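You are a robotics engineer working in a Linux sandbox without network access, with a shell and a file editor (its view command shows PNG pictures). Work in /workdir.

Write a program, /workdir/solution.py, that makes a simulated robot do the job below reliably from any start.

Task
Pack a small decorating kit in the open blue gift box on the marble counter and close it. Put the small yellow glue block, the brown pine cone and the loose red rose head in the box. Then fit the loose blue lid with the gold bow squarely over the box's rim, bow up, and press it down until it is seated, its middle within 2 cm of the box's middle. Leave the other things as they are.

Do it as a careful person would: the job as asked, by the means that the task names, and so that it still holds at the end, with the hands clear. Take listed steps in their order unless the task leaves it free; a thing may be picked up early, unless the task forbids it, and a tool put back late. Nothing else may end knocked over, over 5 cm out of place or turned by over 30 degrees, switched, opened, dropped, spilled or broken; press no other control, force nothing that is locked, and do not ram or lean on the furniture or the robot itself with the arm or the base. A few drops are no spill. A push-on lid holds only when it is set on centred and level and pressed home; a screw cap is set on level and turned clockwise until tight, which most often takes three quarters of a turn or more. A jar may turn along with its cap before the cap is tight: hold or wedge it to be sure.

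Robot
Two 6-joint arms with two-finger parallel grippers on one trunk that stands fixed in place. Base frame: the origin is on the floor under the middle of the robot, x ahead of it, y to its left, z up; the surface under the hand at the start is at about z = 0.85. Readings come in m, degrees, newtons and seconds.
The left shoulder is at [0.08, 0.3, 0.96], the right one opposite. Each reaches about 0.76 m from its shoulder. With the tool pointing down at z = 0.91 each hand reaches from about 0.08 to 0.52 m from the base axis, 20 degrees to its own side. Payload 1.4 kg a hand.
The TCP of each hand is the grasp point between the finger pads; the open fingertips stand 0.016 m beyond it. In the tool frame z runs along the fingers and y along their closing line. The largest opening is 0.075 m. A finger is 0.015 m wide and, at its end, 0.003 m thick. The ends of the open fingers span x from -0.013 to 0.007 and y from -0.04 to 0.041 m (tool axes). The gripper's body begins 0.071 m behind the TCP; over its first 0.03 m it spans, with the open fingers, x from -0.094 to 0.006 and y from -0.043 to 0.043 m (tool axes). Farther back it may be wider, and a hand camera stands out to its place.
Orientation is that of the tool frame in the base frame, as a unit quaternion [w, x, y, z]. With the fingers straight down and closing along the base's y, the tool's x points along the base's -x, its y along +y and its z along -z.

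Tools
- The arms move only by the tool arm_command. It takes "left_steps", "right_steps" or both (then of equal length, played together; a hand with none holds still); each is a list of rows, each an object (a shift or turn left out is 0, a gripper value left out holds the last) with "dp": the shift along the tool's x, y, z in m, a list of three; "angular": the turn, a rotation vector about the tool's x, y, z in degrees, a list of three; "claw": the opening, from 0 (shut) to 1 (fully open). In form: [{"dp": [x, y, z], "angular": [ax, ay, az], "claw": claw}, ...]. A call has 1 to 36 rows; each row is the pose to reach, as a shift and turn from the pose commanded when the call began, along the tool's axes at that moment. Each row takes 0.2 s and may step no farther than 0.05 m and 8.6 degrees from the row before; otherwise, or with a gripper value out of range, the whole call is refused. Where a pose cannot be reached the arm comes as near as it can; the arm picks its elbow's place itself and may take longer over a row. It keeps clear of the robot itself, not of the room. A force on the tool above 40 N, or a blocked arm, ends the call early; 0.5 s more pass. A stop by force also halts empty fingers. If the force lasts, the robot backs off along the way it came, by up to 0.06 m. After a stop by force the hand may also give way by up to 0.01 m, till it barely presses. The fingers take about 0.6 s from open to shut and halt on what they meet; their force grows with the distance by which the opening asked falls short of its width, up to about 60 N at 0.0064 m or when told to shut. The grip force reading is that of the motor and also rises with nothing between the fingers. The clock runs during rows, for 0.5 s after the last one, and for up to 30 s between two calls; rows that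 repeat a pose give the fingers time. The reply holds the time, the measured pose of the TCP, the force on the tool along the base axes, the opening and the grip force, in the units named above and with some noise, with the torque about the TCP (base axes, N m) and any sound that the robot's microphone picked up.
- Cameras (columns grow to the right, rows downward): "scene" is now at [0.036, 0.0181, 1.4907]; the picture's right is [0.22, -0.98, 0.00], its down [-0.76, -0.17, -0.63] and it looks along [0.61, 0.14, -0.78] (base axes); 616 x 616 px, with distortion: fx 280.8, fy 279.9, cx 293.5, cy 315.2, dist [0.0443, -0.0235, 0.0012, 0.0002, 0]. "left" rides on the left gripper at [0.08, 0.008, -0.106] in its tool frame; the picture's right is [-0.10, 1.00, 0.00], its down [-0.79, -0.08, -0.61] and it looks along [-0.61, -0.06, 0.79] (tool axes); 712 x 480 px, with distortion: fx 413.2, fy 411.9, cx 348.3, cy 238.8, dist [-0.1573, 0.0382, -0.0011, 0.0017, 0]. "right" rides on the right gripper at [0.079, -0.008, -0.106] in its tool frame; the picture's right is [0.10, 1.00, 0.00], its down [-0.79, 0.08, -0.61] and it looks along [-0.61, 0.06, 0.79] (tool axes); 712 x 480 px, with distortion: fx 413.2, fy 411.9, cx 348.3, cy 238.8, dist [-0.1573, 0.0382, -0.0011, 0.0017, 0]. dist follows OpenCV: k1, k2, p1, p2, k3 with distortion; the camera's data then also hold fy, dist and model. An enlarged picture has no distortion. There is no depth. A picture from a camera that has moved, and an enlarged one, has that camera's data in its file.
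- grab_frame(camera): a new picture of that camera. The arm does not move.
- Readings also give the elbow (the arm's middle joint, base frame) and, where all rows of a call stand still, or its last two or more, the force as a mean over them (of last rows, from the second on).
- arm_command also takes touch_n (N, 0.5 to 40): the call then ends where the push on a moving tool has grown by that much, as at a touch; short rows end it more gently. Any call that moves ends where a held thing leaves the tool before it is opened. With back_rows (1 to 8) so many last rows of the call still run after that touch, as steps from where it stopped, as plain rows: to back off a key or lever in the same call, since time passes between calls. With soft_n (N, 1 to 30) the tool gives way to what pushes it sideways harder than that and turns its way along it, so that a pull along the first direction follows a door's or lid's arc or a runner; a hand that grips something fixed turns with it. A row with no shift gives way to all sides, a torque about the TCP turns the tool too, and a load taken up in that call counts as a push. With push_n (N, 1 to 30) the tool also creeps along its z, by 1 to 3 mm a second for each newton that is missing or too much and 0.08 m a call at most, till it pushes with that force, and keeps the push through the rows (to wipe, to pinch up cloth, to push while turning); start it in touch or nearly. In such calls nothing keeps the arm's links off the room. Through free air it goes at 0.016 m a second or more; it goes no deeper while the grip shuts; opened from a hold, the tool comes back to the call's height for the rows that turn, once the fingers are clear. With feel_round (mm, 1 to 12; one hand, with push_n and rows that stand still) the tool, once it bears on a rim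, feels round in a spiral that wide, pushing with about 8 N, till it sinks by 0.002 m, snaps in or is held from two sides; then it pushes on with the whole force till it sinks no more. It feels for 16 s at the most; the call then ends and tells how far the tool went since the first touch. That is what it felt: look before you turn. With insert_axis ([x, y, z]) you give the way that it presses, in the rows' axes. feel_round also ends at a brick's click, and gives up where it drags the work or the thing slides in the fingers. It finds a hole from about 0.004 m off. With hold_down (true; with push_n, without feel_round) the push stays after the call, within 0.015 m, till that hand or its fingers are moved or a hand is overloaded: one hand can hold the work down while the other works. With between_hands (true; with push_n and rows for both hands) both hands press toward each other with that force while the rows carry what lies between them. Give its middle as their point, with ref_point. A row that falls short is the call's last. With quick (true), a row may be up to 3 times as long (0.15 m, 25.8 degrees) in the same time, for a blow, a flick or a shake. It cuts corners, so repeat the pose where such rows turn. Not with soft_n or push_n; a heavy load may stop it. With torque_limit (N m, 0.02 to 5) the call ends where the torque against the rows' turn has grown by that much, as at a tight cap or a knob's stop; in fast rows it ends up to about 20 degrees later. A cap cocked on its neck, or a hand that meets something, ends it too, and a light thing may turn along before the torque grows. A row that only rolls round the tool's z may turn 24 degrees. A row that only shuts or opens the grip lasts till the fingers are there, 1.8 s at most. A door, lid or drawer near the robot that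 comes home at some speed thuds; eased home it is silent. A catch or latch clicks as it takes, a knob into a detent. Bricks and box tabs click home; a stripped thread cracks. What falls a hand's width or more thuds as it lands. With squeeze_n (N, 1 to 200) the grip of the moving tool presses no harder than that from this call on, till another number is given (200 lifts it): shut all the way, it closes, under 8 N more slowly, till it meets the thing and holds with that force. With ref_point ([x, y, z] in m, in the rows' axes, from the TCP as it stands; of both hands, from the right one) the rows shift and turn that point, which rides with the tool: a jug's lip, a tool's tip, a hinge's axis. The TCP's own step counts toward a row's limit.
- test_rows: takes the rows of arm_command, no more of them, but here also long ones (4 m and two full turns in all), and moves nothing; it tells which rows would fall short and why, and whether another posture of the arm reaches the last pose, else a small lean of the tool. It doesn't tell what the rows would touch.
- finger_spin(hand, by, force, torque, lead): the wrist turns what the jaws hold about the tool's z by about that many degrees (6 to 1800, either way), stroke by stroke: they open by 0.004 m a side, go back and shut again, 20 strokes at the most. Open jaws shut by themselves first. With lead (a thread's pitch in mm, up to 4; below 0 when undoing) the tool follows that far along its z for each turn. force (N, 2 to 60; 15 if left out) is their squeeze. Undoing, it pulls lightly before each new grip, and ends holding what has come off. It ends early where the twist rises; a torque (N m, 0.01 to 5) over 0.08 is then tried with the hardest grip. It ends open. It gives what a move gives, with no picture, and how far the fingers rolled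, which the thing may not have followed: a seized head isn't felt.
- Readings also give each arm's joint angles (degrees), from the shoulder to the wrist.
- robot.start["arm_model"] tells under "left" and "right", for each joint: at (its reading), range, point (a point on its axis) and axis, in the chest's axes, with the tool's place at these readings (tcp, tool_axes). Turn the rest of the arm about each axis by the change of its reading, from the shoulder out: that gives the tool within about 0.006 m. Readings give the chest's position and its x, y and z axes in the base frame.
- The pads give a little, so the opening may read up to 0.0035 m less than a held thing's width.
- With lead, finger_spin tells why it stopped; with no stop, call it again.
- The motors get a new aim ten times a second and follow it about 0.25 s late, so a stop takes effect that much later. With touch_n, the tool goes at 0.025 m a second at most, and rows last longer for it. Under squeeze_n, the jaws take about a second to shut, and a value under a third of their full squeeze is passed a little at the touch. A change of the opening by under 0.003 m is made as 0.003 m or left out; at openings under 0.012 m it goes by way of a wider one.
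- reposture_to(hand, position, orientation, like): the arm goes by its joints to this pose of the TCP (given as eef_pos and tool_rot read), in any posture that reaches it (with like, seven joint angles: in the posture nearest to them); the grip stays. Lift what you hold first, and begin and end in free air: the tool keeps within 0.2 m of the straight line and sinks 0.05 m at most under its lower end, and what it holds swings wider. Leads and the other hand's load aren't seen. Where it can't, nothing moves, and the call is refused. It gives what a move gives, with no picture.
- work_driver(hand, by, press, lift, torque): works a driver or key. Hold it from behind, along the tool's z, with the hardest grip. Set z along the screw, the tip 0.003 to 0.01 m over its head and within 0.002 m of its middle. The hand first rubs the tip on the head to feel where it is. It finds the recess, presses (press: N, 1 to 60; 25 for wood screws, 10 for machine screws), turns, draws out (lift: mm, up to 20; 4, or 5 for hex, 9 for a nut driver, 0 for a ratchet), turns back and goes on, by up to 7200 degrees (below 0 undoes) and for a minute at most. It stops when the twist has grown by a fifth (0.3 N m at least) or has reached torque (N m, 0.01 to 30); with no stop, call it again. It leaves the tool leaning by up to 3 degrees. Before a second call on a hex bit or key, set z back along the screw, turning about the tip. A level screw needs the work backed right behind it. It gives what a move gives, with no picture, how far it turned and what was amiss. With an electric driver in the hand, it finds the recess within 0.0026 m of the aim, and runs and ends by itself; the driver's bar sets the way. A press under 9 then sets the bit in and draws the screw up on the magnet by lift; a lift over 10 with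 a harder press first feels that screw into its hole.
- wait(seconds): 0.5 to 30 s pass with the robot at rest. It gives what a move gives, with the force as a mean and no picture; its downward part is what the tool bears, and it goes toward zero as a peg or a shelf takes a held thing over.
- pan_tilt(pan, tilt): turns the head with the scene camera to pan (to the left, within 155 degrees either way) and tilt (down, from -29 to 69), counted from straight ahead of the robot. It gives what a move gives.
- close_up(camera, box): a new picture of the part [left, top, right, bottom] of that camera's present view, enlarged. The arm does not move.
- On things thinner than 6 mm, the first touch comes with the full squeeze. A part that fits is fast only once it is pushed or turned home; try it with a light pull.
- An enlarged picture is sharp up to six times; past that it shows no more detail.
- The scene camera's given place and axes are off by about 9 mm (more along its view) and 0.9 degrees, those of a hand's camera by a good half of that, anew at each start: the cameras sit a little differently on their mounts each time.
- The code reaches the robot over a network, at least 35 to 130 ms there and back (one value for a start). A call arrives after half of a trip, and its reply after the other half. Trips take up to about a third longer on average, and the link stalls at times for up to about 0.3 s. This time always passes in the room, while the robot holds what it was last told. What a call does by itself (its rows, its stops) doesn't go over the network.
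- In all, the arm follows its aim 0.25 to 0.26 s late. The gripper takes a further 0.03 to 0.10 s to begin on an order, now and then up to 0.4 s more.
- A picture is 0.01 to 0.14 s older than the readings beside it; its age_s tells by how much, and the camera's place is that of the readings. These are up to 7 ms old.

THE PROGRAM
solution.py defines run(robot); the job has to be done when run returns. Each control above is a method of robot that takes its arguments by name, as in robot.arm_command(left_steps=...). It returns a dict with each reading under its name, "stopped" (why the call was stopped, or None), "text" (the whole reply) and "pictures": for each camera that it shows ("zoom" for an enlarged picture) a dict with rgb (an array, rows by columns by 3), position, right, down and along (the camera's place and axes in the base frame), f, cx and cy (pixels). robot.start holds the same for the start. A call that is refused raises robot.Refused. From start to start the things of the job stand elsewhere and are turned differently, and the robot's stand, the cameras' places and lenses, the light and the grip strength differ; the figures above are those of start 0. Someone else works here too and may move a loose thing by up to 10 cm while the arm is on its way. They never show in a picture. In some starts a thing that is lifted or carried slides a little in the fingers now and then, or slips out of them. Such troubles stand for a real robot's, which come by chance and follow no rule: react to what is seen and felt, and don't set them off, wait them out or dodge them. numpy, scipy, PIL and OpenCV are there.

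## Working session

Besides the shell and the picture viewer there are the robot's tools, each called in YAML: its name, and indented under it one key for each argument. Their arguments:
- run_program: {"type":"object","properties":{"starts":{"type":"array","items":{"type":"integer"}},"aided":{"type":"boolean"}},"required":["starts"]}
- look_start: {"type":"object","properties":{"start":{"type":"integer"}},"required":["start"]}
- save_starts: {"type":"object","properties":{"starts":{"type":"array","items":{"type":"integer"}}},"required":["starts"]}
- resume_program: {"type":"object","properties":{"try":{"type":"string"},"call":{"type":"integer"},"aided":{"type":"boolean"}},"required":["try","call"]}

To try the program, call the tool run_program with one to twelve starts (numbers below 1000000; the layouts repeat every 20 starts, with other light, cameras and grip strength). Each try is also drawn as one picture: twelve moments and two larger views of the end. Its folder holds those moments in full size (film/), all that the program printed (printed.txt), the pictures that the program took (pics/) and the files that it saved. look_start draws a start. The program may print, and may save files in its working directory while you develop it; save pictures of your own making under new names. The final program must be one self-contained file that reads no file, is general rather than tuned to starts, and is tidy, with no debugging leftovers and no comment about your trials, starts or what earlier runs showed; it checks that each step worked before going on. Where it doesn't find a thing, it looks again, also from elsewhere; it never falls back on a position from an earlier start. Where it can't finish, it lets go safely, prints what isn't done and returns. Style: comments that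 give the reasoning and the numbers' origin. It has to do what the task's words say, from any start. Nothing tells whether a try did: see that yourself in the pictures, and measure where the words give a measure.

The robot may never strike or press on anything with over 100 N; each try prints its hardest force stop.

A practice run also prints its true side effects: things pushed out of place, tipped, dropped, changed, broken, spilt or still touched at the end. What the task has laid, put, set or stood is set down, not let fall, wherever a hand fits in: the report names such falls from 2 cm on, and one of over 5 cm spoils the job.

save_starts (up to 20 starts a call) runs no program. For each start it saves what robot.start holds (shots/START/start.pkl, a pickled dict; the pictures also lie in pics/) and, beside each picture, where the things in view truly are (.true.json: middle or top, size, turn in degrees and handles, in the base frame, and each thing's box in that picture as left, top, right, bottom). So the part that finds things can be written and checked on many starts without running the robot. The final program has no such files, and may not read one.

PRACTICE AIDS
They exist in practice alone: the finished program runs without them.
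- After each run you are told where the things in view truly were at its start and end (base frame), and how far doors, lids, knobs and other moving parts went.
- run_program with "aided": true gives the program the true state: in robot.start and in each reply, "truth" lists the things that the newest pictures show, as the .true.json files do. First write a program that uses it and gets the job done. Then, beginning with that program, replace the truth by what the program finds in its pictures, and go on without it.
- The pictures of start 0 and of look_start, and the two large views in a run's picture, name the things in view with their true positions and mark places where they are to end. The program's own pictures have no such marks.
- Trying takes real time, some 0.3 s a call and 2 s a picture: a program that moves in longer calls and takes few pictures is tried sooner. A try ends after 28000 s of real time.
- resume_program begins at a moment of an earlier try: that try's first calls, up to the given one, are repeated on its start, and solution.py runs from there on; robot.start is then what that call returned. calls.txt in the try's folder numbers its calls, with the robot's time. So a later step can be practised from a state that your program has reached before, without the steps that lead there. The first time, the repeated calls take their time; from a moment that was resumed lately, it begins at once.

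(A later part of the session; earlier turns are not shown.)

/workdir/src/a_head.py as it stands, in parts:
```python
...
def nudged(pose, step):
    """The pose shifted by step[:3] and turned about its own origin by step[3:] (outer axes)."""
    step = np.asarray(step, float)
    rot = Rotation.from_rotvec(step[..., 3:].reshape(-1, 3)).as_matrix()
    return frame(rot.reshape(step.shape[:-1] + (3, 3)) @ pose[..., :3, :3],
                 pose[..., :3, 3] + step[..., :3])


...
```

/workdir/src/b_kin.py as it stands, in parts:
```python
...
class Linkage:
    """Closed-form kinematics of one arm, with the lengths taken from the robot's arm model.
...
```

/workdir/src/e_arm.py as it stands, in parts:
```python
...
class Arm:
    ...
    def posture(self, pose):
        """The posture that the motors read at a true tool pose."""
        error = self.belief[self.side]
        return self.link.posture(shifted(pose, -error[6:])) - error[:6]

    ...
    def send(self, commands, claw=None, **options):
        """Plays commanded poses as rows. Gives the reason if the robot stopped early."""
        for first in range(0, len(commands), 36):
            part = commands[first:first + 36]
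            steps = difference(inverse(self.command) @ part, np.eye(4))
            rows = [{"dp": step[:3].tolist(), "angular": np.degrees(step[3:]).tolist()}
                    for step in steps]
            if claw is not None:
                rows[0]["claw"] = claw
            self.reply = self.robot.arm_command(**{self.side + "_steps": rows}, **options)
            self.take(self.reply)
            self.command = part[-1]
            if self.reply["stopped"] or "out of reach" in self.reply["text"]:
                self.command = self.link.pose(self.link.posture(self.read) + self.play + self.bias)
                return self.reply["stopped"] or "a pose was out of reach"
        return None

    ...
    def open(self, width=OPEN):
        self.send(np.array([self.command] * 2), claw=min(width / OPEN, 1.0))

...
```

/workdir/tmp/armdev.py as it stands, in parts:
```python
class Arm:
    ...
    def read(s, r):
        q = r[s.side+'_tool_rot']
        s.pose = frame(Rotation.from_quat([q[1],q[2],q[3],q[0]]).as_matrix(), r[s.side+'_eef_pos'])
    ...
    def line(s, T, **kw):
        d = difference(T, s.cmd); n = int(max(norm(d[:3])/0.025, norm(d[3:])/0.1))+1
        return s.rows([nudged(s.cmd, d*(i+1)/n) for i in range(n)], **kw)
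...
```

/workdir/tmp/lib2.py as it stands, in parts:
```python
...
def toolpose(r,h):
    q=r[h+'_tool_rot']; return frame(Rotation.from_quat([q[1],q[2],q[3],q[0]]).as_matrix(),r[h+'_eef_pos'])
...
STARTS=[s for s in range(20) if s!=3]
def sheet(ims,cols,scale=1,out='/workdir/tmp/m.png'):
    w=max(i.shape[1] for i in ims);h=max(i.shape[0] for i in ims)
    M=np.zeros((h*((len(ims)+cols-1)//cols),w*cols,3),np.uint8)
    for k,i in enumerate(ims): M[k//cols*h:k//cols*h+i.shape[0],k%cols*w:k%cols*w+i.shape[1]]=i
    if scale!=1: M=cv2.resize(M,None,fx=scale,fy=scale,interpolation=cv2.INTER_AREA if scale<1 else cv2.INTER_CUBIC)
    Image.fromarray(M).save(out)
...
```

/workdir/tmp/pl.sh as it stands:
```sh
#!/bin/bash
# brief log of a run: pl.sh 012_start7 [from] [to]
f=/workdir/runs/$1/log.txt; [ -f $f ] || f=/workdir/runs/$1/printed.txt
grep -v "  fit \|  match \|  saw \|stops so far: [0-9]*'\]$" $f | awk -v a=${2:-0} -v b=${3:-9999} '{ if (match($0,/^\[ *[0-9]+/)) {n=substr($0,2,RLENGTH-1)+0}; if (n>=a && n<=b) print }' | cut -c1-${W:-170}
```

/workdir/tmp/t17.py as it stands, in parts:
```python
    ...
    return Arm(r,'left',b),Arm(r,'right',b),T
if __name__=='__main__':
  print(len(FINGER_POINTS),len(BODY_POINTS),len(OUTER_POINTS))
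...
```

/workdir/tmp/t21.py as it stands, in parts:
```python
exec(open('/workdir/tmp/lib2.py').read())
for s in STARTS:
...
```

```bash
cd /workdir; tmp/pl.sh 012_start7 60 85; echo; W=150 tmp/pl.sh 012_start8 45 156 | grep -v "gift box (" 
```

```text
[ 60 sz] PICK glue block cost 0.2 2.9 width 73 tilt 28
[ 63 sz]     TRUE glue block ([0.444, -0.272, 0.861], 105.0, 0, [0.85, 0.872]) est-true [ 9.2 -3.7  0. ]
[ 66 sz]     TRUE glue block ([0.444, -0.272, 0.861], 105.0, 0, [0.85, 0.872]) est-true [ 9.3 -3.7  0. ]
[ 67 sz]   err [-3.4 -0.2 -2.7 -0.6  9.2 -0.4]
[ 68 sz]   err [ 0.7  0.4  1.1  0.7 -2.8 -0.3]
[ 70 sz]   width 40.0 6.7
[ 71 sz] REPLY stopped in row 14 (right hand): the held thing left the tool; the commanded pose is now the measured one ['heard: thud', 'stopped in row 14 (right hand): t
glue block: the right arm stopped: stopped in row 14 (right hand): the held thing left the tool; the commanded pose is now the measured one
[ 74 sz]     TRUE glue block ([0.31, -0.158, 0.011], -129.0, 0, [0.0, 0.022]) est-true [  84.  -121.1 1090.5]
[ 74 sz]   width 0.0
[ 74 sz] DROP glue block cost 3.0 uv [14.9 32.2] turn/tip/bank [42.   3.2 -4.1] fall 3 tilt 31
[ 77 sz]     TRUE gift box ([0.513, 0.001, 0.898], -15.0, 0, [0.85, 0.947]) est-true [ 7.1 -1.8  0.3]
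[ 78 sz]   err [ 1.  -1.1  3.7  2.8 -1.1 -9.6]
[ 79 sz]   err [ -2.8  -3.7  -8.3 -10.   16.7 -10.8] [-0.3, 0.8, 1.3] 0.0
[ 80 sz]     TRUE glue block ([0.31, -0.158, 0.011], -129.0, 0, [0.0, 0.022]) est-true [234.5 188.1 867.7]
[ 80 sz]     TRUE gift box ([0.513, 0.001, 0.899], -15.0, 0, [0.85, 0.947]) est-true [ 7.1 -1.8 -0.7]
[ 85 sz]     TRUE glue block ([0.31, -0.158, 0.011], -129.0, 0, [0.0, 0.022]) est-true [235.6 188.6 854. ]

[ 47 sz] PICK pine cone cost 0.7 3.5 width 74 tilt 35
[ 50 sz]     TRUE pine cone ([0.605, -0.156, 0.878], -53.0, 0, [0.85, 0.906]) est-true [-2.3  8.5  0. ]
[ 53 sz]     TRUE pine cone ([0.605, -0.156, 0.878], -53.0, 0, [0.85, 0.906]) est-true [-3.6  8.4  0. ]
[ 54 sz]   err [-1.9  1.2 -1.7 -0.4  7.7  0.2]
[ 55 sz]   err [ 0.9  0.6  0.9  5.5 -5.   0.5]
[ 57 sz]   width 38.4 11.1
[ 58 sz] REPLY stopped in row 6 (right hand): the held thing left the tool; the commanded pose is now the measured one ['stopped in row 6 (right hand)
pine cone: the right arm stopped: stopped in row 6 (right hand): the held thing left the tool; the commanded pose is now the measured one
[ 61 sz]   MOVED pine cone [-107.9   39.2    0. ] [ 18.7 -54.8   0. ]
[ 61 sz]     TRUE pine cone ([0.606, -0.159, 0.878], -49.0, 0, [0.85, 0.906]) est-true [-82.2  29.8  90.5]
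[ 61 sz]   width 0.0
[ 61 sz] DROP pine cone cost 51.2 uv [-8.4 34.7] turn/tip/bank [-107.7   12.    -4.7] fall 12 tilt 21
[ 65 sz]   err [  2.7   1.8  14.9  16.8 -25.6  -0.7]
[ 66 sz]   err [-0.2 -3.7 -9.  -8.6 18.2 -0.1] [-4.8, -2.0, 3.2] 0.0
[ 67 sz]     TRUE pine cone ([0.606, -0.159, 0.878], -49.0, 0, [0.85, 0.906]) est-true [-40.  214.9  25.2]
[ 72 sz]     TRUE pine cone ([0.606, -0.159, 0.878], -49.0, 0, [0.85, 0.906]) est-true [-39.9 208.4   4. ]
[ 76 s]   search pine cone [(0.82, [605.0, -149.0]), (0.72, [606.0, -152.0]), (0.61, [611.0, -150.0]), (0.57, [613.0, -150.0])]
[ 77 sz] PICK pine cone cost 0.7 3.4 width 75 tilt 35
[ 80 sz]     TRUE pine cone ([0.606, -0.159, 0.878], -49.0, 0, [0.85, 0.906]) est-true [-1.3  8.7  0. ]
[ 83 sz]     TRUE pine cone ([0.606, -0.159, 0.878], -49.0, 0, [0.85, 0.906]) est-true [-2.9  8.5  0. ]
[ 84 sz]   err [-0.2  0.6  1.2  2.9 -2.2  0.4]
[ 84 sz]   err [-0.2  0.6  1.2  2.9 -2.2  0.4]
[ 86 sz]   width 38.0 10.5
[ 87 sz] REPLY stopped in row 6 (right hand): the held thing left the tool; the commanded pose is now the measured one ['stopped in row 6 (right hand)
pine cone: the right arm stopped: stopped in row 6 (right hand): the held thing left the tool; the commanded pose is now the measured one
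[ 91 sz] PICK pine cone cost 0.7 3.5 width 75 tilt 35
[ 94 sz]     TRUE pine cone ([0.607, -0.161, 0.878], -32.0, 0, [0.85, 0.906]) est-true [-5.   6.8  0. ]
[ 97 sz]     TRUE pine cone ([0.607, -0.161, 0.878], -32.0, 0, [0.85, 0.906]) est-true [-5.5  6.8  0. ]
[ 98 sz]   err [-0.5 -0.4  0.9 -3.6  0.1 -1.3]
[ 98 sz]   err [-0.5 -0.4  0.9 -3.6  0.1 -1.3]
[100 sz]   width 35.9 11.5
[103 sz]     TRUE pine cone ([0.541, -0.166, 0.999], -31.0, 4, [0.969, 1.028]) est-true [-7.   6.8 -0.9]
[103 sz]   width 35.2
[103 sz] DROP pine cone cost 2.0 uv [-4.2 27.8] turn/tip/bank [-17.8   0.4   2.4] fall 1 tilt 37
[106 sz]   MOVED gift box [ -2.8 -13.6   0.7] [  1.7  44.9   5.3  -1.1  -0.1 -11.3]
[107 sz]   err [-0.2 -0.8  2.   2.4  5.7  2.2]
[108 sz]   err [ -8.7  -2.  -23.  -27.8  39.    2.6] [-8.1, -4.7, 2.1] 35.2
pine cone: the hand does not get down into the box
[111 sz]     TRUE pine cone ([0.567, 0.009, 1.029], -17.0, 28, [0.99, 1.068]) est-true [-7.4  8.   2.1]
[111 sz]   width 35.2
[111 sz] DROP pine cone cost 1.8 uv [-4.8 28.3] turn/tip/bank [-14.5  -0.5   1.3] fall 0 tilt 36
[115 sz]   err [ 0.1 -0.9  3.2  4.  -8.5  0.5]
[116 sz]   err [ -5.8  -3.3 -16.2 -18.2  28.3   2.9] [-6.6, -3.8, 0.4] 34.0
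pine cone: the hand does not get down into the box
[119 sz]     TRUE pine cone ([0.556, 0.001, 1.016], -25.0, 49, [0.974, 1.058]) est-true [-5.4  8.1  9.5]
[119 sz]   width 32.4
[119 sz] DROP pine cone cost 1.8 uv [-5.1 29.2] turn/tip/bank [-14.1  -0.7   1.1] fall 0 tilt 36
[122 sz]   MOVED gift box [ 8.   2.1 -0.4] [ -4.8  -6.7 -18.6  -0.4  -1.1   3.7]
[123 sz]   err [  0.8  -0.5   7.4   6.6 -15.1   2. ]
[124 sz]   err [ -6.3   0.3 -20.  -21.9  31.5   4.1] [-7.0, -3.9, 1.2] 32.4
pine cone: the hand does not get down into the box
[127 sz]     TRUE pine cone ([0.57, 0.006, 1.014], -36.0, 62, [0.973, 1.054]) est-true [-8.7  9.8 14.3]
[127 sz]   width 31.5
[127 sz] DROP pine cone cost 1.9 uv [-4.9 29.9] turn/tip/bank [-14.2  -0.    1.9] fall 1 tilt 37
[130 sz]   MOVED gift box [8.8 4.5 0.5] [ -5.2 -14.4 -21.9  -2.9  -2.3  -2. ]
[131 sz]   err [ 0.8 -0.7  6.3  3.5 -8.3 -7.2]
[132 sz]   err [ -5.3  -0.4 -21.  -19.7  31.1   3.7] [-1.8, -1.8, 3.7] 31.7
pine cone: the hand does not get down into the box
[135 sz]     TRUE pine cone ([0.57, 0.016, 1.006], -49.0, 74, [0.968, 1.043]) est-true [-9.5  7.9 15.9]
[135 sz]   width 31.5
[135 sz] DROP pine cone cost 2.7 uv [-4.8 26.7] turn/tip/bank [-11.1   1.8   3.3] fall 2 tilt 39
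[138 sz]   MOVED gift box [ 9.7  5.6 -0.3] [ -5.6 -16.5 -22.7  -4.   -2.5  -0.6]
[139 sz]   err [-0.6 -0.2 -2.3 -3.3 12.2  2. ]
[140 sz] REPLY stopped in row 13 (right hand): the held thing left the tool; the commanded pose is now the measured one ['stopped in row 13 (right han
pine cone: the right arm stopped: stopped in row 13 (right hand): the held thing left the tool; the commanded pose is now the measured one
[144 sz] PICK rose head cost 1.0 12.2 width 71 tilt 39
[147 sz]     TRUE rose head ([0.514, -0.202, 0.867], 159.0, 0, [0.85, 0.885]) est-true [-6.9  8.1  0. ]
[150 sz]     TRUE rose head ([0.514, -0.202, 0.867], 159.0, 0, [0.85, 0.885]) est-true [-7.1  8.4  0. ]
[151 sz]   err [-2.  -0.5  0.6  0.9 -4.1 -5.4]
[152 sz]   err [-0.5 -1.5  0.6 -3.8  6.8  2.1]
[154 sz]   width 26.7 6.8
```

```bash
cd /workdir; W=150 tmp/pl.sh 012_start15 45 112 | grep -v "gift box (" ; for s in 2 11 14 17; do echo == $s; grep -h "width\|MOVED\|REPLY st\|^[a-z]" runs/012_start$s/printed.txt | grep -v nowhere | cut -c1-110; done
```

```text
[ 47 sz] PICK pine cone cost 0.8 9.9 width 68 tilt 38
[ 50 sz]     TRUE pine cone ([0.581, -0.2, 0.878], 54.0, 0, [0.85, 0.906]) est-true [-5.5 -9.   0. ]
[ 53 sz]     TRUE pine cone ([0.581, -0.2, 0.878], 54.0, 0, [0.85, 0.906]) est-true [-5.9 -8.9  0. ]
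[ 54 sz]   err [ 0.7  1.3 -0.2  2.6  1.9 -2.4]
[ 54 sz]   err [ 0.7  1.3 -0.2  2.6  1.9 -2.4]
[ 56 sz]   width 36.0 7.8
[ 59 sz]     TRUE pine cone ([0.531, -0.215, 0.995], 48.0, 8, [0.963, 1.026]) est-true [ -5.2 -10.   -0.6]
[ 59 sz]   width 35.8
[ 59 sz] DROP pine cone cost 6.0 uv [-12.5  -0.2] turn/tip/bank [-17.9  -3.4   1.9] fall 4 tilt 36
[ 63 sz] REPLY stopped in row 5 (right hand): the held thing left the tool; the commanded pose is now the measured one ['heard: thud', 'stopped in row
pine cone: the right arm stopped: stopped in row 5 (right hand): the held thing left the tool; the commanded pose is now the measured one
solution.py:545: RuntimeWarning: divide by zero encountered in scalar divide
  slide = int(min(reach * view.focal[0] / norm(middle - view.pose[:3, 3]) / cell, 150)) + 1
[ 66 sz]     TRUE pine cone ([0.597, -0.078, 0.882], 75.0, 0, [0.854, 0.91]) est-true [-21.9  -0.7 243.9]
[ 66 sz]   width 0.0
[ 66 sz] DROP pine cone cost 6.0 uv [-12.6  -0.4] turn/tip/bank [-17.9  -3.6   1.8] fall 4 tilt 36
[ 70 sz]   err [-2.  -2.4 -4.  -2.2  6.6 -3.7]
[ 71 sz]   err [ -1.8  -1.2  -8.3 -11.   15.1   1.3] [-3.7, -1.1, 1.5] 0.0
[ 72 sz]     TRUE pine cone ([0.597, -0.078, 0.882], 75.0, 0, [0.854, 0.91]) est-true [25.  13.9 11.2]
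[ 77 sz]     TRUE pine cone ([0.592, -0.08, 0.882], 72.0, 0, [0.854, 0.91]) est-true [28.6 17.   0. ]
[ 81 s]   search pine cone [(0.37, [349.0, 330.0]), (0.32, [347.0, 321.0]), (0.27, [351.0, 156.0]), (0.26, [351.0, 156.0])]
pine cone: the pine cone is nowhere to be seen
[ 83 s]   search pine cone [(0.37, [349.0, 330.0]), (0.32, [347.0, 321.0]), (0.27, [351.0, 156.0]), (0.26, [351.0, 156.0])]
pine cone: the pine cone is nowhere to be seen
[ 85 s]   search pine cone [(0.37, [349.0, 330.0]), (0.32, [347.0, 321.0]), (0.27, [351.0, 156.0]), (0.26, [351.0, 156.0])]
pine cone: the pine cone is nowhere to be seen
[ 87 s]   search pine cone [(0.37, [349.0, 330.0]), (0.32, [347.0, 321.0]), (0.27, [351.0, 156.0]), (0.26, [350.0, 155.0])]
pine cone: the pine cone is nowhere to be seen
[ 89 s]   search pine cone [(0.37, [349.0, 330.0]), (0.32, [347.0, 321.0]), (0.27, [351.0, 156.0]), (0.26, [350.0, 155.0])]
pine cone: the pine cone is nowhere to be seen
[ 91 s]   search pine cone [(0.37, [349.0, 330.0]), (0.32, [347.0, 321.0]), (0.27, [351.0, 156.0]), (0.26, [350.0, 155.0])]
pine cone: the pine cone is nowhere to be seen
[ 93 sz] PICK rose head cost 0.7 10.3 width 67 tilt 35
[ 96 sz]     TRUE rose head ([0.449, -0.253, 0.867], -8.0, 0, [0.85, 0.885]) est-true [ 3.6 -9.6  0. ]
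[ 99 sz]     TRUE rose head ([0.449, -0.253, 0.867], -8.0, 0, [0.85, 0.885]) est-true [ 3.4 -9.2  0. ]
[100 sz]   err [-2.8 -2.  -1.1  3.1 13.8  3.7]
[102 sz]   err [-0.8  1.4 -0.8  2.7  0.9  1.6]
[105 sz]   width 20.8 7.9
[108 sz]     TRUE rose head ([0.385, -0.249, 0.996], -7.0, 7, [0.976, 1.016]) est-true [  1.3 -10.5   0.8]
[108 sz]   width 20.8
[108 sz] DROP rose head cost 8.8 uv [-7.2 -3.7] turn/tip/bank [-18.4   1.2  -1.9] fall 12 tilt 36
[112 sz]   err [  0.9   2.    6.1   6.2 -10.2  -5. ]
== 2
[ 20 sz] PICK glue block cost 0.2 2.9 width 75 tilt 28
[ 30 sz]   width 39.7 11.8
[ 33 sz]   width 39.7
[ 48 sz] PICK pine cone cost 0.7 3.1 width 74 tilt 37
[ 59 sz]   width 38.3 13.7
[ 62 sz]   width 37.1
[ 65 sz]   MOVED gift box [ 1.8  1.8 -2.4] [-1.3 -5.5 -0.2 -4.   0.2 -1.9]
[ 76 sz] PICK rose head cost 0.1 0.5 width 75 tilt 15
[ 87 sz]   width 29.9 3.5
[ 90 sz]   width 29.9
[119 sz]   width 16.5 41.7
[126 sz]   MOVED gift box [0.3 1.9 0.1] [-0.  -5.2  1.2 -5.5 -0.3 -0.9]
== 11
[ 20 sz] PICK glue block cost 0.3 3.6 width 74 tilt 35
[ 29 sz]   width 40.4 8.3
[ 32 sz]   width 40.4
[ 48 sz] PICK pine cone cost 0.8 4.1 width 69 tilt 26
[ 57 sz]   width 35.8 10.9
[ 60 sz]   width 35.4
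[ 63 sz]   MOVED gift box [-0.7  2.  -0.4] [ 0.5 -6.3  1.   1.   0.2  4.7]
[ 75 sz] PICK rose head cost 0.6 1.3 width 72 tilt 26
[ 86 sz]   width 26.2 5.5
[ 89 sz]   width 26.2
[120 sz]   width 15.6 46.9
[121 sz] REPLY stopped in row 7 (left hand): the held thing left the tool; the commanded pose is now the measu
lid: the left arm stopped: stopped in row 7 (left hand): the held thing left the tool; the commanded pose is n
[135 sz]   width 15.6 48.2
== 14
[ 20 sz] PICK glue block cost 0.2 2.8 width 73 tilt 28
[ 26 sz]   MOVED glue block [ 31.7 -46.    0. ] [36.6 15.5  1.6]
glue block: the glue block has been moved
[ 28 sz] PICK glue block cost 0.2 2.7 width 73 tilt 27
[ 37 sz]   width 40.3 6.9
[ 40 sz]   width 40.0
[ 54 sz] PICK pine cone cost 0.7 3.0 width 73 tilt 31
[ 65 sz]   width 37.7 9.0
[ 68 sz]   width 37.5
pine cone: the hand does not get down into the box
[ 76 sz]   width 36.0
pine cone: the hand does not get down into the box
[ 84 sz]   width 35.7
[ 87 sz]   MOVED gift box [ 3.9  1.4 -1.7] [-2.3 -5.9 -5.3 -0.5 -0.2  3.1]
[ 98 sz] PICK rose head cost 0.2 0.9 width 71 tilt 18
[110 sz]   width 32.5 2.8
[113 sz]   width 32.5
[134 sz]   width 16.8 53.6
[141 sz]   MOVED lid [-2.1  0.8  1.3] [ 1.  -1.7  1.7  7.4  0.   7.4]
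[151 sz] REPLY stopped in row 8 (right hand): the arm was blocked; the commanded pose is now the measured one 
== 17
[ 20 sz] PICK glue block cost 0.6 6.4 width 75 tilt 38
[ 31 sz]   width 41.2 12.6
[ 34 sz]   width 41.2
[ 48 sz] PICK pine cone cost 0.5 12.4 width 71 tilt 49
[ 58 sz]   width 36.8 12.6
solution.py:545: RuntimeWarning: divide by zero encountered in scalar divide
[ 61 sz]   width 36.8
[ 76 sz] PICK rose head cost 0.6 10.2 width 71 tilt 42
[ 86 sz]   width 30.2 4.2
[ 89 sz]   width 30.2
```

```bash
cd /workdir; W=200 tmp/pl.sh 012_start14 40 92; grep "saw glue" runs/012_start14/printed.txt | tail -3 | cut -c1-100; grep "saw glue\|TRUE glue" runs/012_start8/printed.txt | tail -4 | cut -c1-120;  grep "DROP glue" runs/012_start8/printed.txt; grep "TRUE gift\|saw gift" runs/012_start8/printed.txt | sed -n '6,24p' | cut -c1-120
```

```text
[ 40 sz]     TRUE glue block ([0.403, -0.231, 0.988], 153.0, 1, [0.977, 0.999]) est-true [6.2 4.8 1.4]
[ 40 sz]   width 40.0
[ 40 sz] DROP glue block cost 2.8 uv [31.  12.8] turn/tip/bank [-24.6   2.8  -0.7] fall 2 tilt 30
[ 43 sz]     TRUE gift box ([0.558, -0.079, 0.898], 89.0, 0, [0.85, 0.947]) est-true [5.4 5.1 0.3]
[ 44 sz]   err [  2.6   1.4   6.3   8.2 -10.7  -4.4]
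[ 45 sz]   err [ -3.4  -2.3  -9.1 -16.2  20.   -0.5] [-0.9, -0.2, 0.4] 40.0
[ 46 sz]     TRUE glue block ([0.593, -0.064, 0.876], -179.0, 4, [0.863, 0.888]) est-true [4.6 5.  1.5]
[ 46 sz]     TRUE gift box ([0.558, -0.079, 0.898], 89.0, 0, [0.85, 0.947]) est-true [5.4 5.1 0.3]
[ 51 sz]     TRUE glue block ([0.593, -0.063, 0.865], 180.0, 0, [0.854, 0.876]) est-true [17.6  4.   0. ]
[ 54 sz] PICK pine cone cost 0.7 3.0 width 73 tilt 31
[ 57 sz]     TRUE pine cone ([0.546, -0.192, 0.878], 19.0, 0, [0.85, 0.906]) est-true [6.3 3.8 0. ]
[ 60 sz]     TRUE pine cone ([0.546, -0.192, 0.878], 19.0, 0, [0.85, 0.906]) est-true [5.5 3.7 0. ]
[ 61 sz]   err [-2.1  1.6  3.2  3.3  6.4 -5.2]
[ 63 sz]   err [-1.5 -0.7 -0.1  0.2  2.4 -0.7]
[ 65 sz]   width 37.7 9.0
[ 68 sz]     TRUE pine cone ([0.479, -0.195, 1.003], 18.0, 1, [0.975, 1.032]) est-true [4.9 4.  2.3]
[ 68 sz]   width 37.5
[ 68 sz] DROP pine cone cost 2.3 uv [ 1.5 15.2] turn/tip/bank [-15.4  -0.1   1.2] fall 0 tilt 31
[ 71 sz]     TRUE gift box ([0.558, -0.078, 0.899], 88.0, 0, [0.85, 0.947]) est-true [ 2.6  5.3 -0.7]
[ 72 sz]   err [  2.9   1.4   4.    5.  -11.3   4. ]
[ 73 sz]   err [ -2.   -1.8 -16.3  -9.6  21.4   1.6] [-5.1, -2.7, 4.7] 36.0
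pine cone: the hand does not get down into the box
[ 76 sz]     TRUE pine cone ([0.534, -0.069, 1.018], -62.0, 39, [0.978, 1.057]) est-true [10.4  7.3  4.1]
[ 76 sz]   width 36.0
[ 76 sz] DROP pine cone cost 2.2 uv [ 1.5 18.1] turn/tip/bank [-12.1   0.4   1.3] fall 0 tilt 30
[ 79 sz]     TRUE gift box ([0.558, -0.078, 0.898], 88.0, 0, [0.85, 0.947]) est-true [2.8 5.1 0.3]
[ 80 sz]   err [ 1.2  1.   4.   5.7 -4.4  2.6]
[ 81 sz]   err [ -0.8  -0.3 -15.5  -5.   17.9  -0.6] [1.4, 0.2, 4.7] 35.7
pine cone: the hand does not get down into the box
[ 84 sz]     TRUE pine cone ([0.537, -0.072, 1.013], -60.0, 44, [0.974, 1.053]) est-true [7.3 9.4 6.1]
[ 84 sz]   width 35.7
[ 84 sz] DROP pine cone cost 2.1 uv [-14.9  18.2] turn/tip/bank [-21.9  -0.6   1.4] fall 0 tilt 28
[ 87 sz]   MOVED gift box [ 3.9  1.4 -1.7] [-2.3 -5.9 -5.3 -0.5 -0.2  3.1]
[ 87 sz]     TRUE gift box ([0.56, -0.077, 0.898], 88.0, 0, [0.85, 0.947]) est-true [3.2 5.6 0.3]
[ 88 sz]   err [-0.8  0.1 -4.8 -3.   8.5  1.2]
[ 89 sz]   err [ -4.6  -3.   -7.7 -11.7  32.4   1.2] [1.0, -0.9, 2.7] 35.5
[ 90 sz]     TRUE pine cone ([0.551, -0.059, 0.886], -63.0, 13, [0.854, 0.919]) est-true [2.4 8.7 2.1]
[ 90 sz]     TRUE gift box ([0.56, -0.077, 0.898], 88.0, 0, [0.85, 0.947]) est-true [3.2 5.6 0.3]
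[ 34 sz]   saw glue block [ 469.4 -219.7  850. ] -26.0 moved [0.  0.1 0. ] miss [ 0.  -0.2 -0.6]
[ 40 sz]   saw glue block [ 409.1 -226.3  978.4] -25.9 moved [ 0.7  1.8 -0. ] miss [-0.5  0.  -0. ]
[ 51 sz]   saw glue block [610.6 -59.  854. ] -1.6 moved [12.2 -0.   0. ] miss [-0.   0.3  0.5]
[ 33 sz]     TRUE glue block ([0.314, -0.043, 0.986], -39.0, 2, [0.974, 0.998]) est-true [-4.1  6.7 -0.1]
[ 39 sz]     TRUE glue block ([0.611, 0.017, 0.874], -79.0, 8, [0.86, 0.889]) est-true [-7.  15.9  0.5]
[ 44 sz]   saw glue block [618.7  28.3 854. ] -84.5 moved [14.1 -6.   0. ] miss [-0.1  0.3  0. ]
[ 44 sz]     TRUE glue block ([0.611, 0.017, 0.865], -78.0, 0, [0.854, 0.876]) est-true [ 7.7 11.3  0. ]
[ 33 sz] DROP glue block cost 3.1 uv [25.3 22.1] turn/tip/bank [-18.5   3.9   5.7] fall 2 tilt 42
[ 20 sz]   saw gift box [578.3   6.8 850. ] 4.2 moved [0.5 0.3 0. ] miss [ 0.1  0.1 -0.1 -0.1 -0.6 -0.2]
[ 20 sz]     TRUE gift box ([0.581, 0.001, 0.898], 94.0, 0, [0.85, 0.947]) est-true [-2.7  5.8  0.3]
[ 36 sz]   saw gift box [580.6   6.4 850. ] 4.4 moved [ 0.1 -0.1  0. ] miss [-0.4 -0.1  0.3 -0.  -0.1  0.1]
[ 36 sz]     TRUE gift box ([0.581, 0.001, 0.898], 94.0, 0, [0.85, 0.947]) est-true [-0.4  5.4  0.3]
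[ 39 sz]     TRUE gift box ([0.581, 0.001, 0.898], 94.0, 0, [0.85, 0.947]) est-true [-0.4  5.4  0.3]
[ 64 sz]   saw gift box [578.1  10.  850. ] 4.8 moved [-0.1  0.2  0. ] miss [-0.7 -0.1 -0.7  0.1  0.3 -0.3]
[ 64 sz]   saw gift box [577.7   9.8 850. ] 4.7 moved [-0.5 -0.3  0. ] miss [-0.  -0.3  0.3 -0.7  0.7  0.1]
[ 64 sz]     TRUE gift box ([0.581, 0.001, 0.899], 94.0, 0, [0.85, 0.947]) est-true [-3.3  8.8 -0.7]
[ 67 sz]     TRUE gift box ([0.58, -0.009, 0.899], 96.0, 0, [0.85, 0.947]) est-true [-2.3 18.8 -0.7]
[106 sz]   saw gift box [572.5  -4.8 850. ] 7.0 moved [ -2.2 -13.6   0. ] miss [ 0.3 -0.  -0.1 -0.1 -0.4  0. ]
[106 sz]   saw gift box [572.5  -4.6 850. ] 6.9 moved [-0.   0.2  0. ] miss [-0.1 -0.  -0.   0.2 -0.2  0.2]
[106 sz]     TRUE gift box ([0.579, -0.013, 0.899], 96.0, 0, [0.85, 0.947]) est-true [-6.5  8.4 -0.7]
[114 sz]   saw gift box [573.   -4.5 850. ] 6.9 moved [0.4 0.1 0. ] miss [-0.2 -0.7 -1.   0.1 -0.4 -0.1]
[114 sz]   saw gift box [573.   -4.5 850. ] 6.9 moved [-0.  0.  0.] miss [-0.2 -0.1  0.   0.3 -0.1  0.2]
[114 sz]     TRUE gift box ([0.579, -0.013, 0.899], 96.0, 0, [0.85, 0.947]) est-true [-6.   8.5 -0.7]
[122 sz]   saw gift box [580.7  -2.4 850. ] 6.2 moved [7.7 2.1 0. ] miss [-0.2 -0.1  0.1 -0.6 -0.3 -0. ]
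[122 sz]   saw gift box [580.7  -2.4 850. ] 6.2 moved [-0. -0.  0.] miss [-0.2  0.   0.1 -0.2 -0.  -0. ]
[122 sz]     TRUE gift box ([0.587, -0.01, 0.898], 95.0, 0, [0.85, 0.947]) est-true [-6.3  7.6  0.3]
[130 sz]   saw gift box [589.9   1.9 850. ] 6.6 moved [9.2 4.3 0. ] miss [ 0.3 -0.2  0.  -3.2 -0.7 -0. ]
```

```bash
cd /workdir; cat > tmp/t22.py <<'EOF'
import pickle,sys
log=pickle.load(open(f'runs/{sys.argv[1]}/log.pkl','rb')); h=sys.argv[4] if len(sys.argv)>4 else 'right'
for k in range(int(sys.argv[2]),int(sys.argv[3])+1):
    n,kw,r=log[k]
    if n=='arm_command':
        rows=kw.get(h+'_steps') or []
        print(k,'t',r['t'],len(rows),'rows claw',rows and rows[0].get('claw'),{a:b for a,b in kw.items() if 'steps' not in a},r[h+'_eef_pos'],'w',r[h+'_width'],'g',r[h+'_gripper_force'],'F',r[h+'_force'],r.get('heard'),(r['stopped'] or '')[:60])
    else: print(k,n,kw.get('camera'))
EOF
python tmp/t22.py 012_start15 100 106; python tmp/t22.py 012_start7 38 43;python tmp/t22.py 012_start7 68 73; python tmp/t22.py 012_start8 55 60;  python tmp/t22.py 012_start0 57 66; python tmp/t22.py 012_start11 118 124 left; ls runs/012_start15/pics | grep png | sed -n '42,70p' | tr '\n' ' '; sed -n '100,125p' runs/012_start15/calls.txt | tr '\n' ';'
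```

```text
100 t 153.0 10 rows claw None {} [0.4589, -0.2507, 0.881] w 0.066 g 0.0 F [-4.1, 0.2, -0.3] None 
101 t 154.2 3 rows claw None {} [0.4549, -0.2538, 0.88] w 0.066 g 0.0 F [0.3, 0.6, -0.3] None 
102 t 155.4 3 rows claw None {} [0.457, -0.2542, 0.8806] w 0.066 g 0.1 F [0.8, 0.1, 1.4] None 
103 t 159.8 3 rows claw 0.0 {'squeeze_n': 4.0} [0.4568, -0.2557, 0.8789] w 0.0236 g 11.3 F [1.3, 0.3, 1.1] None 
104 t 161.5 3 rows claw 0.0 {'squeeze_n': 4.0} [0.4574, -0.255, 0.8791] w 0.0208 g 8.5 F [-0.3, 0.2, 0.5] None 
105 t 162.7 3 rows claw 0.0 {'squeeze_n': 4.0} [0.4574, -0.255, 0.8791] w 0.0208 g 7.9 F [0.4, -0.3, 0.7] None 
106 t 166.8 17 rows claw None {} [0.39, -0.2523, 1.0092] w 0.0208 g 7.9 F [1.2, -1.0, -0.7] None 
38 t 61.8 3 rows claw None {} [0.4919, -0.2653, 0.8698] w 0.075 g 0.1 F [-4.6, -0.6, -0.5] None 
39 t 65.4 3 rows claw 0.0 {'squeeze_n': 10.0} [0.4926, -0.2641, 0.8705] w 0.04 g 13.0 F [-3.8, -1.5, 0.6] None 
40 t 66.6 3 rows claw 0.0 {'squeeze_n': 10.0} [0.4926, -0.2641, 0.8706] w 0.04 g 13.4 F [-3.0, -1.0, -0.3] None 
41 t 70.9 16 rows claw None {} [0.4358, -0.2723, 0.9917] w 0.014 g 0.0 F [0.1, 1.1, 0.9] None stopped in row 14 (right hand): the held thing left the tool
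42 t 75.3 18 rows claw None {} [0.4387, -0.2712, 1.1101] w 0.0 g 11.0 F [-3.4, 0.3, -4.8] None 
43 grab_frame right
68 t 120.0 3 rows claw None {} [0.4404, -0.2737, 0.867] w 0.075 g 0.0 F [1.4, -0.5, 2.2] None 
69 t 123.4 3 rows claw 0.0 {'squeeze_n': 10.0} [0.4391, -0.2739, 0.8657] w 0.04 g 6.1 F [-2.2, 0.9, -0.3] None 
70 t 124.6 3 rows claw 0.0 {'squeeze_n': 10.0} [0.4391, -0.2739, 0.8657] w 0.04 g 6.7 F [-1.2, -0.6, -0.6] None 
71 t 128.1 17 rows claw None {} [0.3803, -0.2767, 0.9866] w 0.0269 g 0.1 F [3.1, 0.1, -0.8] thud stopped in row 14 (right hand): the held thing left the tool
72 t 132.5 18 rows claw None {} [0.3825, -0.2771, 1.1054] w 0.0 g 0.2 F [-3.5, 0.2, -3.4] None 
73 grab_frame right
55 t 95.4 3 rows claw None {} [0.598, -0.1576, 0.8727] w 0.0747 g 0.1 F [2.3, -0.9, 1.7] None 
56 t 99.0 3 rows claw 0.0 {'squeeze_n': 10.0} [0.5965, -0.157, 0.8702] w 0.0384 g 11.4 F [-2.0, -0.5, 1.2] None 
57 t 100.2 3 rows claw 0.0 {'squeeze_n': 10.0} [0.5966, -0.157, 0.8703] w 0.0384 g 11.1 F [-2.4, -0.4, 1.8] None 
58 t 102.3 17 rows claw None {} [0.5806, -0.1623, 0.8969] w 0.0173 g 0.1 F [-1.8, -0.7, -0.2] None stopped in row 6 (right hand): the held thing left the tool;
59 t 106.8 18 rows claw None {} [0.5773, -0.1635, 1.012] w 0.0 g 5.8 F [-3.2, -2.2, -1.9] None 
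60 grab_frame right
57 t 93.6 9 rows claw None {} [0.5377, -0.1465, 0.883] w 0.0746 g 0.0 F [-4.0, -1.0, -0.4] None 
58 t 94.8 3 rows claw None {} [0.5315, -0.1506, 0.8784] w 0.0746 g 0.1 F [-6.7, -2.2, -1.0] None 
59 t 95.9 3 rows claw None {} [0.5351, -0.1474, 0.8751] w 0.0746 g 0.1 F [5.1, 0.9, 0.6] None 
60 t 97.1 3 rows claw None {} [0.5324, -0.1494, 0.875] w 0.0746 g 0.0 F [7.6, 1.8, 1.0] None 
61 t 98.2 3 rows claw None {} [0.5386, -0.1466, 0.8833] w 0.0746 g 0.0 F [11.3, 4.2, 2.5] None 
62 t 102.4 3 rows claw 0.0 {'squeeze_n': 10.0} [0.5382, -0.1461, 0.887] w 0.032 g 14.5 F [5.9, 1.2, 1.9] None 
63 t 103.6 3 rows claw 0.0 {'squeeze_n': 10.0} [0.5382, -0.1461, 0.887] w 0.032 g 14.9 F [4.4, 0.6, 1.2] None 
64 t 106.4 15 rows claw None {} [0.5088, -0.1562, 0.9693] w 0.0132 g 0.0 F [8.5, 2.7, 4.0] None stopped in row 9 (right hand): the held thing left the tool;
65 t 111.0 19 rows claw None {} [0.4848, -0.1645, 1.0892] w 0.0 g 30.9 F [-0.6, 0.5, -2.7] None 
66 grab_frame right
118 t 214.6 3 rows claw None {} [0.427, 0.3099, 0.8978] w 0.075 g 0.1 F [1.5, -0.8, 0.1] None 
119 t 217.3 3 rows claw 0.0 {'squeeze_n': 50.0} [0.4256, 0.3104, 0.8966] w 0.0158 g 47.5 F [0.8, -0.5, 1.4] None 
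120 t 218.5 3 rows claw 0.0 {'squeeze_n': 50.0} [0.4256, 0.3104, 0.8966] w 0.0156 g 46.9 F [0.9, -1.1, 0.5] None 
121 t 220.8 7 rows claw None {} [0.4254, 0.3107, 0.9457] w 0.0 g 1.4 F [-0.4, -1.0, -0.6] None stopped in row 7 (left hand): the held thing left the tool; 
122 t 221.8 2 rows claw 0.0 {} [0.4254, 0.3107, 0.9458] w 0.0 g 2.2 F [0.6, -0.7, -0.7] None 
123 t 226.2 18 rows claw None {} [0.4242, 0.3167, 1.0632] w 0.0 g 1.7 F [1.0, -0.7, -0.7] None 
124 t 227.6 2 rows claw 1.0 {} [0.4236, 0.3169, 1.0657] w 0.0747 g 0.1 F [-0.8, 0.3, -1.3] None 
088_zoom.png 093_right.png 094_zoom.png 095_zoom.png 098_zoom.png 099_scene.png 100_zoom.png 101_scene.png 102_zoom.png 103_scene.png 104_zoom.png 105_scene.png 106_zoom.png 107_scene.png 108_zoom.png 109_scene.png 110_zoom.png 111_zoom.png 113_right.png 114_zoom.png 117_right.png 118_zoom.png 127_right.png 128_zoom.png 131_right.png 132_zoom.png 135_zoom.png 140_right.png 141_zoom.png 100 153.0 s arm_command;101 154.2 s arm_command;102 155.4 s arm_command;103 159.8 s arm_command;104 161.5 s arm_command;105 162.7 s arm_command;106 166.8 s arm_command;107 166.8 s grab_frame;108 167.0 s close_up;109 172.2 s arm_command;110 172.3 s grab_frame;111 172.5 s close_up;112 175.1 s arm_command;113 178.7 s arm_command;114 178.8 s close_up;115 180.1 s arm_command;116 184.5 s arm_command;117 185.7 s arm_command;118 185.8 s grab_frame;119 185.9 s close_up;120 186.1 s close_up;121 192.5 s arm_command;122 192.6 s close_up;123 192.7 s grab_frame;124 192.9 s grab_frame;125 193.2 s grab_frame;
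```

```bash
cd /workdir
cat > tmp/t23.py <<'EOF'
exec(open('/workdir/tmp/lib2.py').read())
def series(d,h):
    log=pickle.load(open(d+'/log.pkl','rb')); st=log[0][2]; L=Linkage(st,h); cmd=toolpose(st,h); out=[]
    prev=L.posture(cmd)
    for n,(name,kw,r) in enumerate(log):
        if name=='arm_command' and h+'_steps' in kw:
            rows=kw[h+'_steps']
            P=np.array([cmd@nudged(np.eye(4),np.r_[w['dp'],np.radians(w['angular'])]) for w in rows])
            c0=L.posture(cmd); cmd=P[-1]; T=toolpose(r,h); q=L.posture(T)
            bad=bool(r['stopped']) or 'out of reach' in r['text']
            out.append(dict(n=n,c=np.r_[[c0],L.posture(P)],q=q,q0=prev,bad=bad,F=r[h+'_force'],w=r[h+'_width'],z=T[2,3]))
            if bad: cmd=T
            prev=q
    return L,out
if __name__=='__main__':
    import matplotlib; matplotlib.use('Agg'); import matplotlib.pyplot as plt
    runs=['012_start0','012_start14','012_start15','012_start2','012_start17']
    fig,ax=plt.subplots(len(runs),6,figsize=(20,13))
    for i,d in enumerate(runs):
        L,S=series('runs/'+d,'right')
        for j in range(6):
            x=[];y=[];c=[]
            for s in S:
                if s['bad']: continue
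                last=s['c'][-1,j]-s['c'][max(0,len(s['c'])-6),j]
                x.append(np.degrees(s['q'][j]-s['q0'][j])); y.append(np.degrees(s['c'][-1,j]-s['q'][j])); c.append(np.sign(last))
            ax[i,j].scatter(np.arcsinh(np.array(x)*2),y,c=c,cmap='coolwarm',s=14); ax[i,j].grid(); ax[i,j].set_title(f'{d} j{j}'); ax[i,j].set_ylim(-2,2)
    plt.tight_layout(); plt.savefig('tmp/m.png',dpi=75)
EOF
python tmp/t23.py
```

```text
Traceback (most recent call last):
  File "/workdir/tmp/t23.py", line 16, in <module>
    import matplotlib; matplotlib.use('Agg'); import matplotlib.pyplot as plt
    ^^^^^^^^^^^^^^^^^
ModuleNotFoundError: No module named 'matplotlib'
```

View /workdir/tmp/m.png

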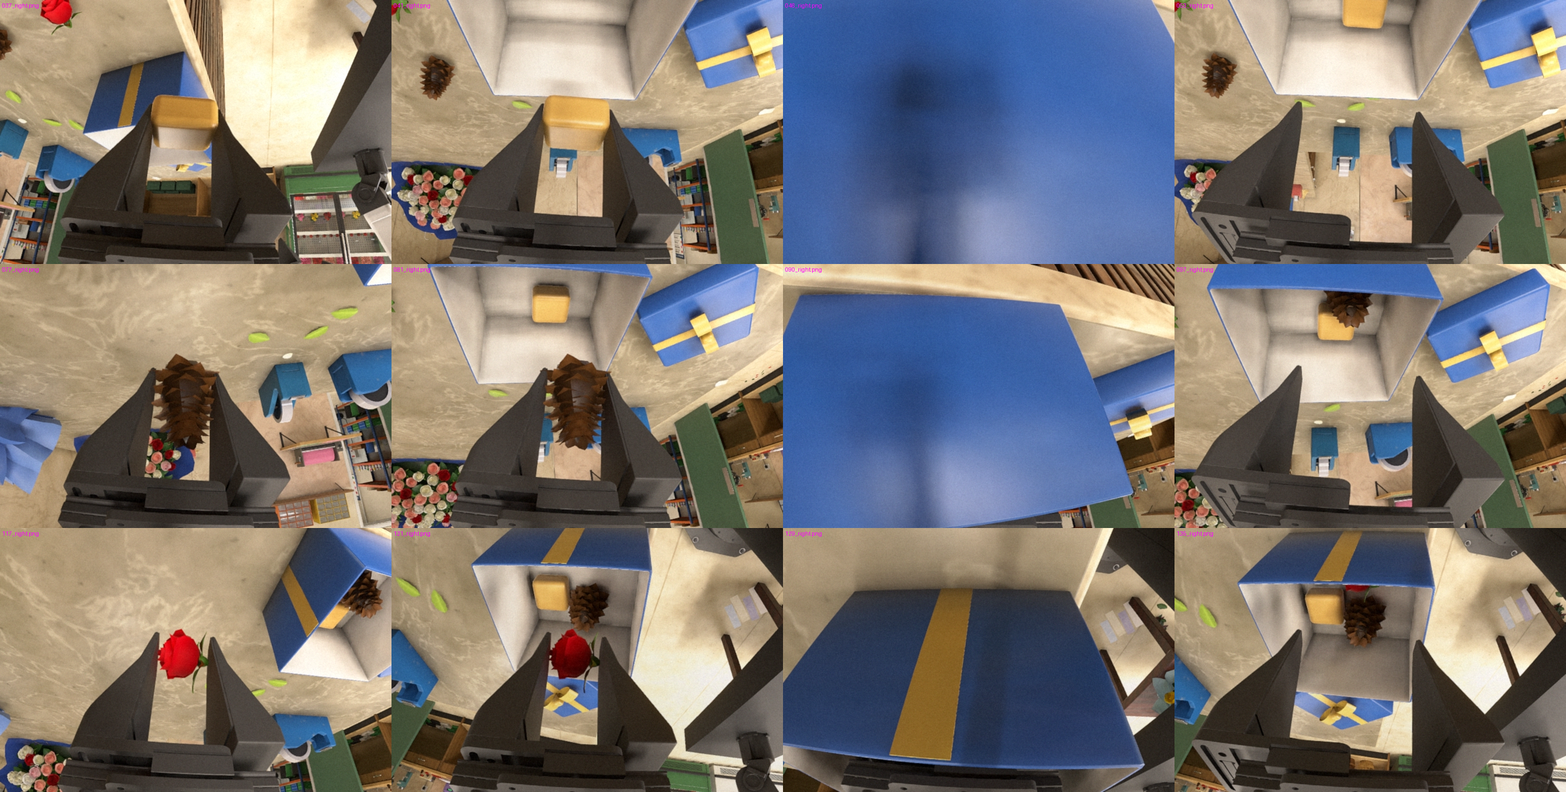

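```bash
cd /workdir; python - <<'EOF'
s=open('tmp/t23.py').read(); s=s[:s.index("if __name__")]
s+='''
def plot(x,y,c,title,xr=(-5,5),yr=(-2,2),size=(260,200)):
    im=np.full((size[1],size[0],3),255,np.uint8)
    px=lambda a,b:(int((a-xr[0])/(xr[1]-xr[0])*size[0]),int((yr[1]-b)/(yr[1]-yr[0])*size[1]))
    for g in np.arange(yr[0],yr[1]+.01,.5): cv2.line(im,px(xr[0],g),px(xr[1],g),(0,0,0) if g==0 else (210,210,210),1)
    cv2.line(im,px(0,yr[0]),px(0,yr[1]),(0,0,0),1); cv2.rectangle(im,(0,0),(size[0]-1,size[1]-1),(0,0,0))
    for a,b,k in zip(x,y,c): cv2.circle(im,px(a,b),2,{1:(255,0,0),-1:(0,0,255),0:(0,160,0)}[int(k)],-1)
    cv2.putText(im,title,(4,12),0,.4,(0,0,0)); return im
if __name__=='__main__':
    ims=[]
    for d in ['012_start0','012_start14','012_start15','012_start2','012_start17']:
        L,S=series('runs/'+d,'right')
        for j in range(6):
            x=[];y=[];c=[]
            for s in S:
                if s['bad']: continue
                last=s['c'][-1,j]-s['c'][max(0,len(s['c'])-6),j]
                x.append(np.degrees(s['q'][j]-s['q0'][j])); y.append(np.degrees(s['c'][-1,j]-s['q'][j])); c.append(np.sign(last)*(abs(last)>1e-5))
            ims.append(plot(np.arcsinh(np.array(x)*2),y,c,f'{d} j{j}'))
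    sheet(ims,6)
'''
open('tmp/t23.py','w').write(s)
EOF
python tmp/t23.py
```

```text
(no output)
```

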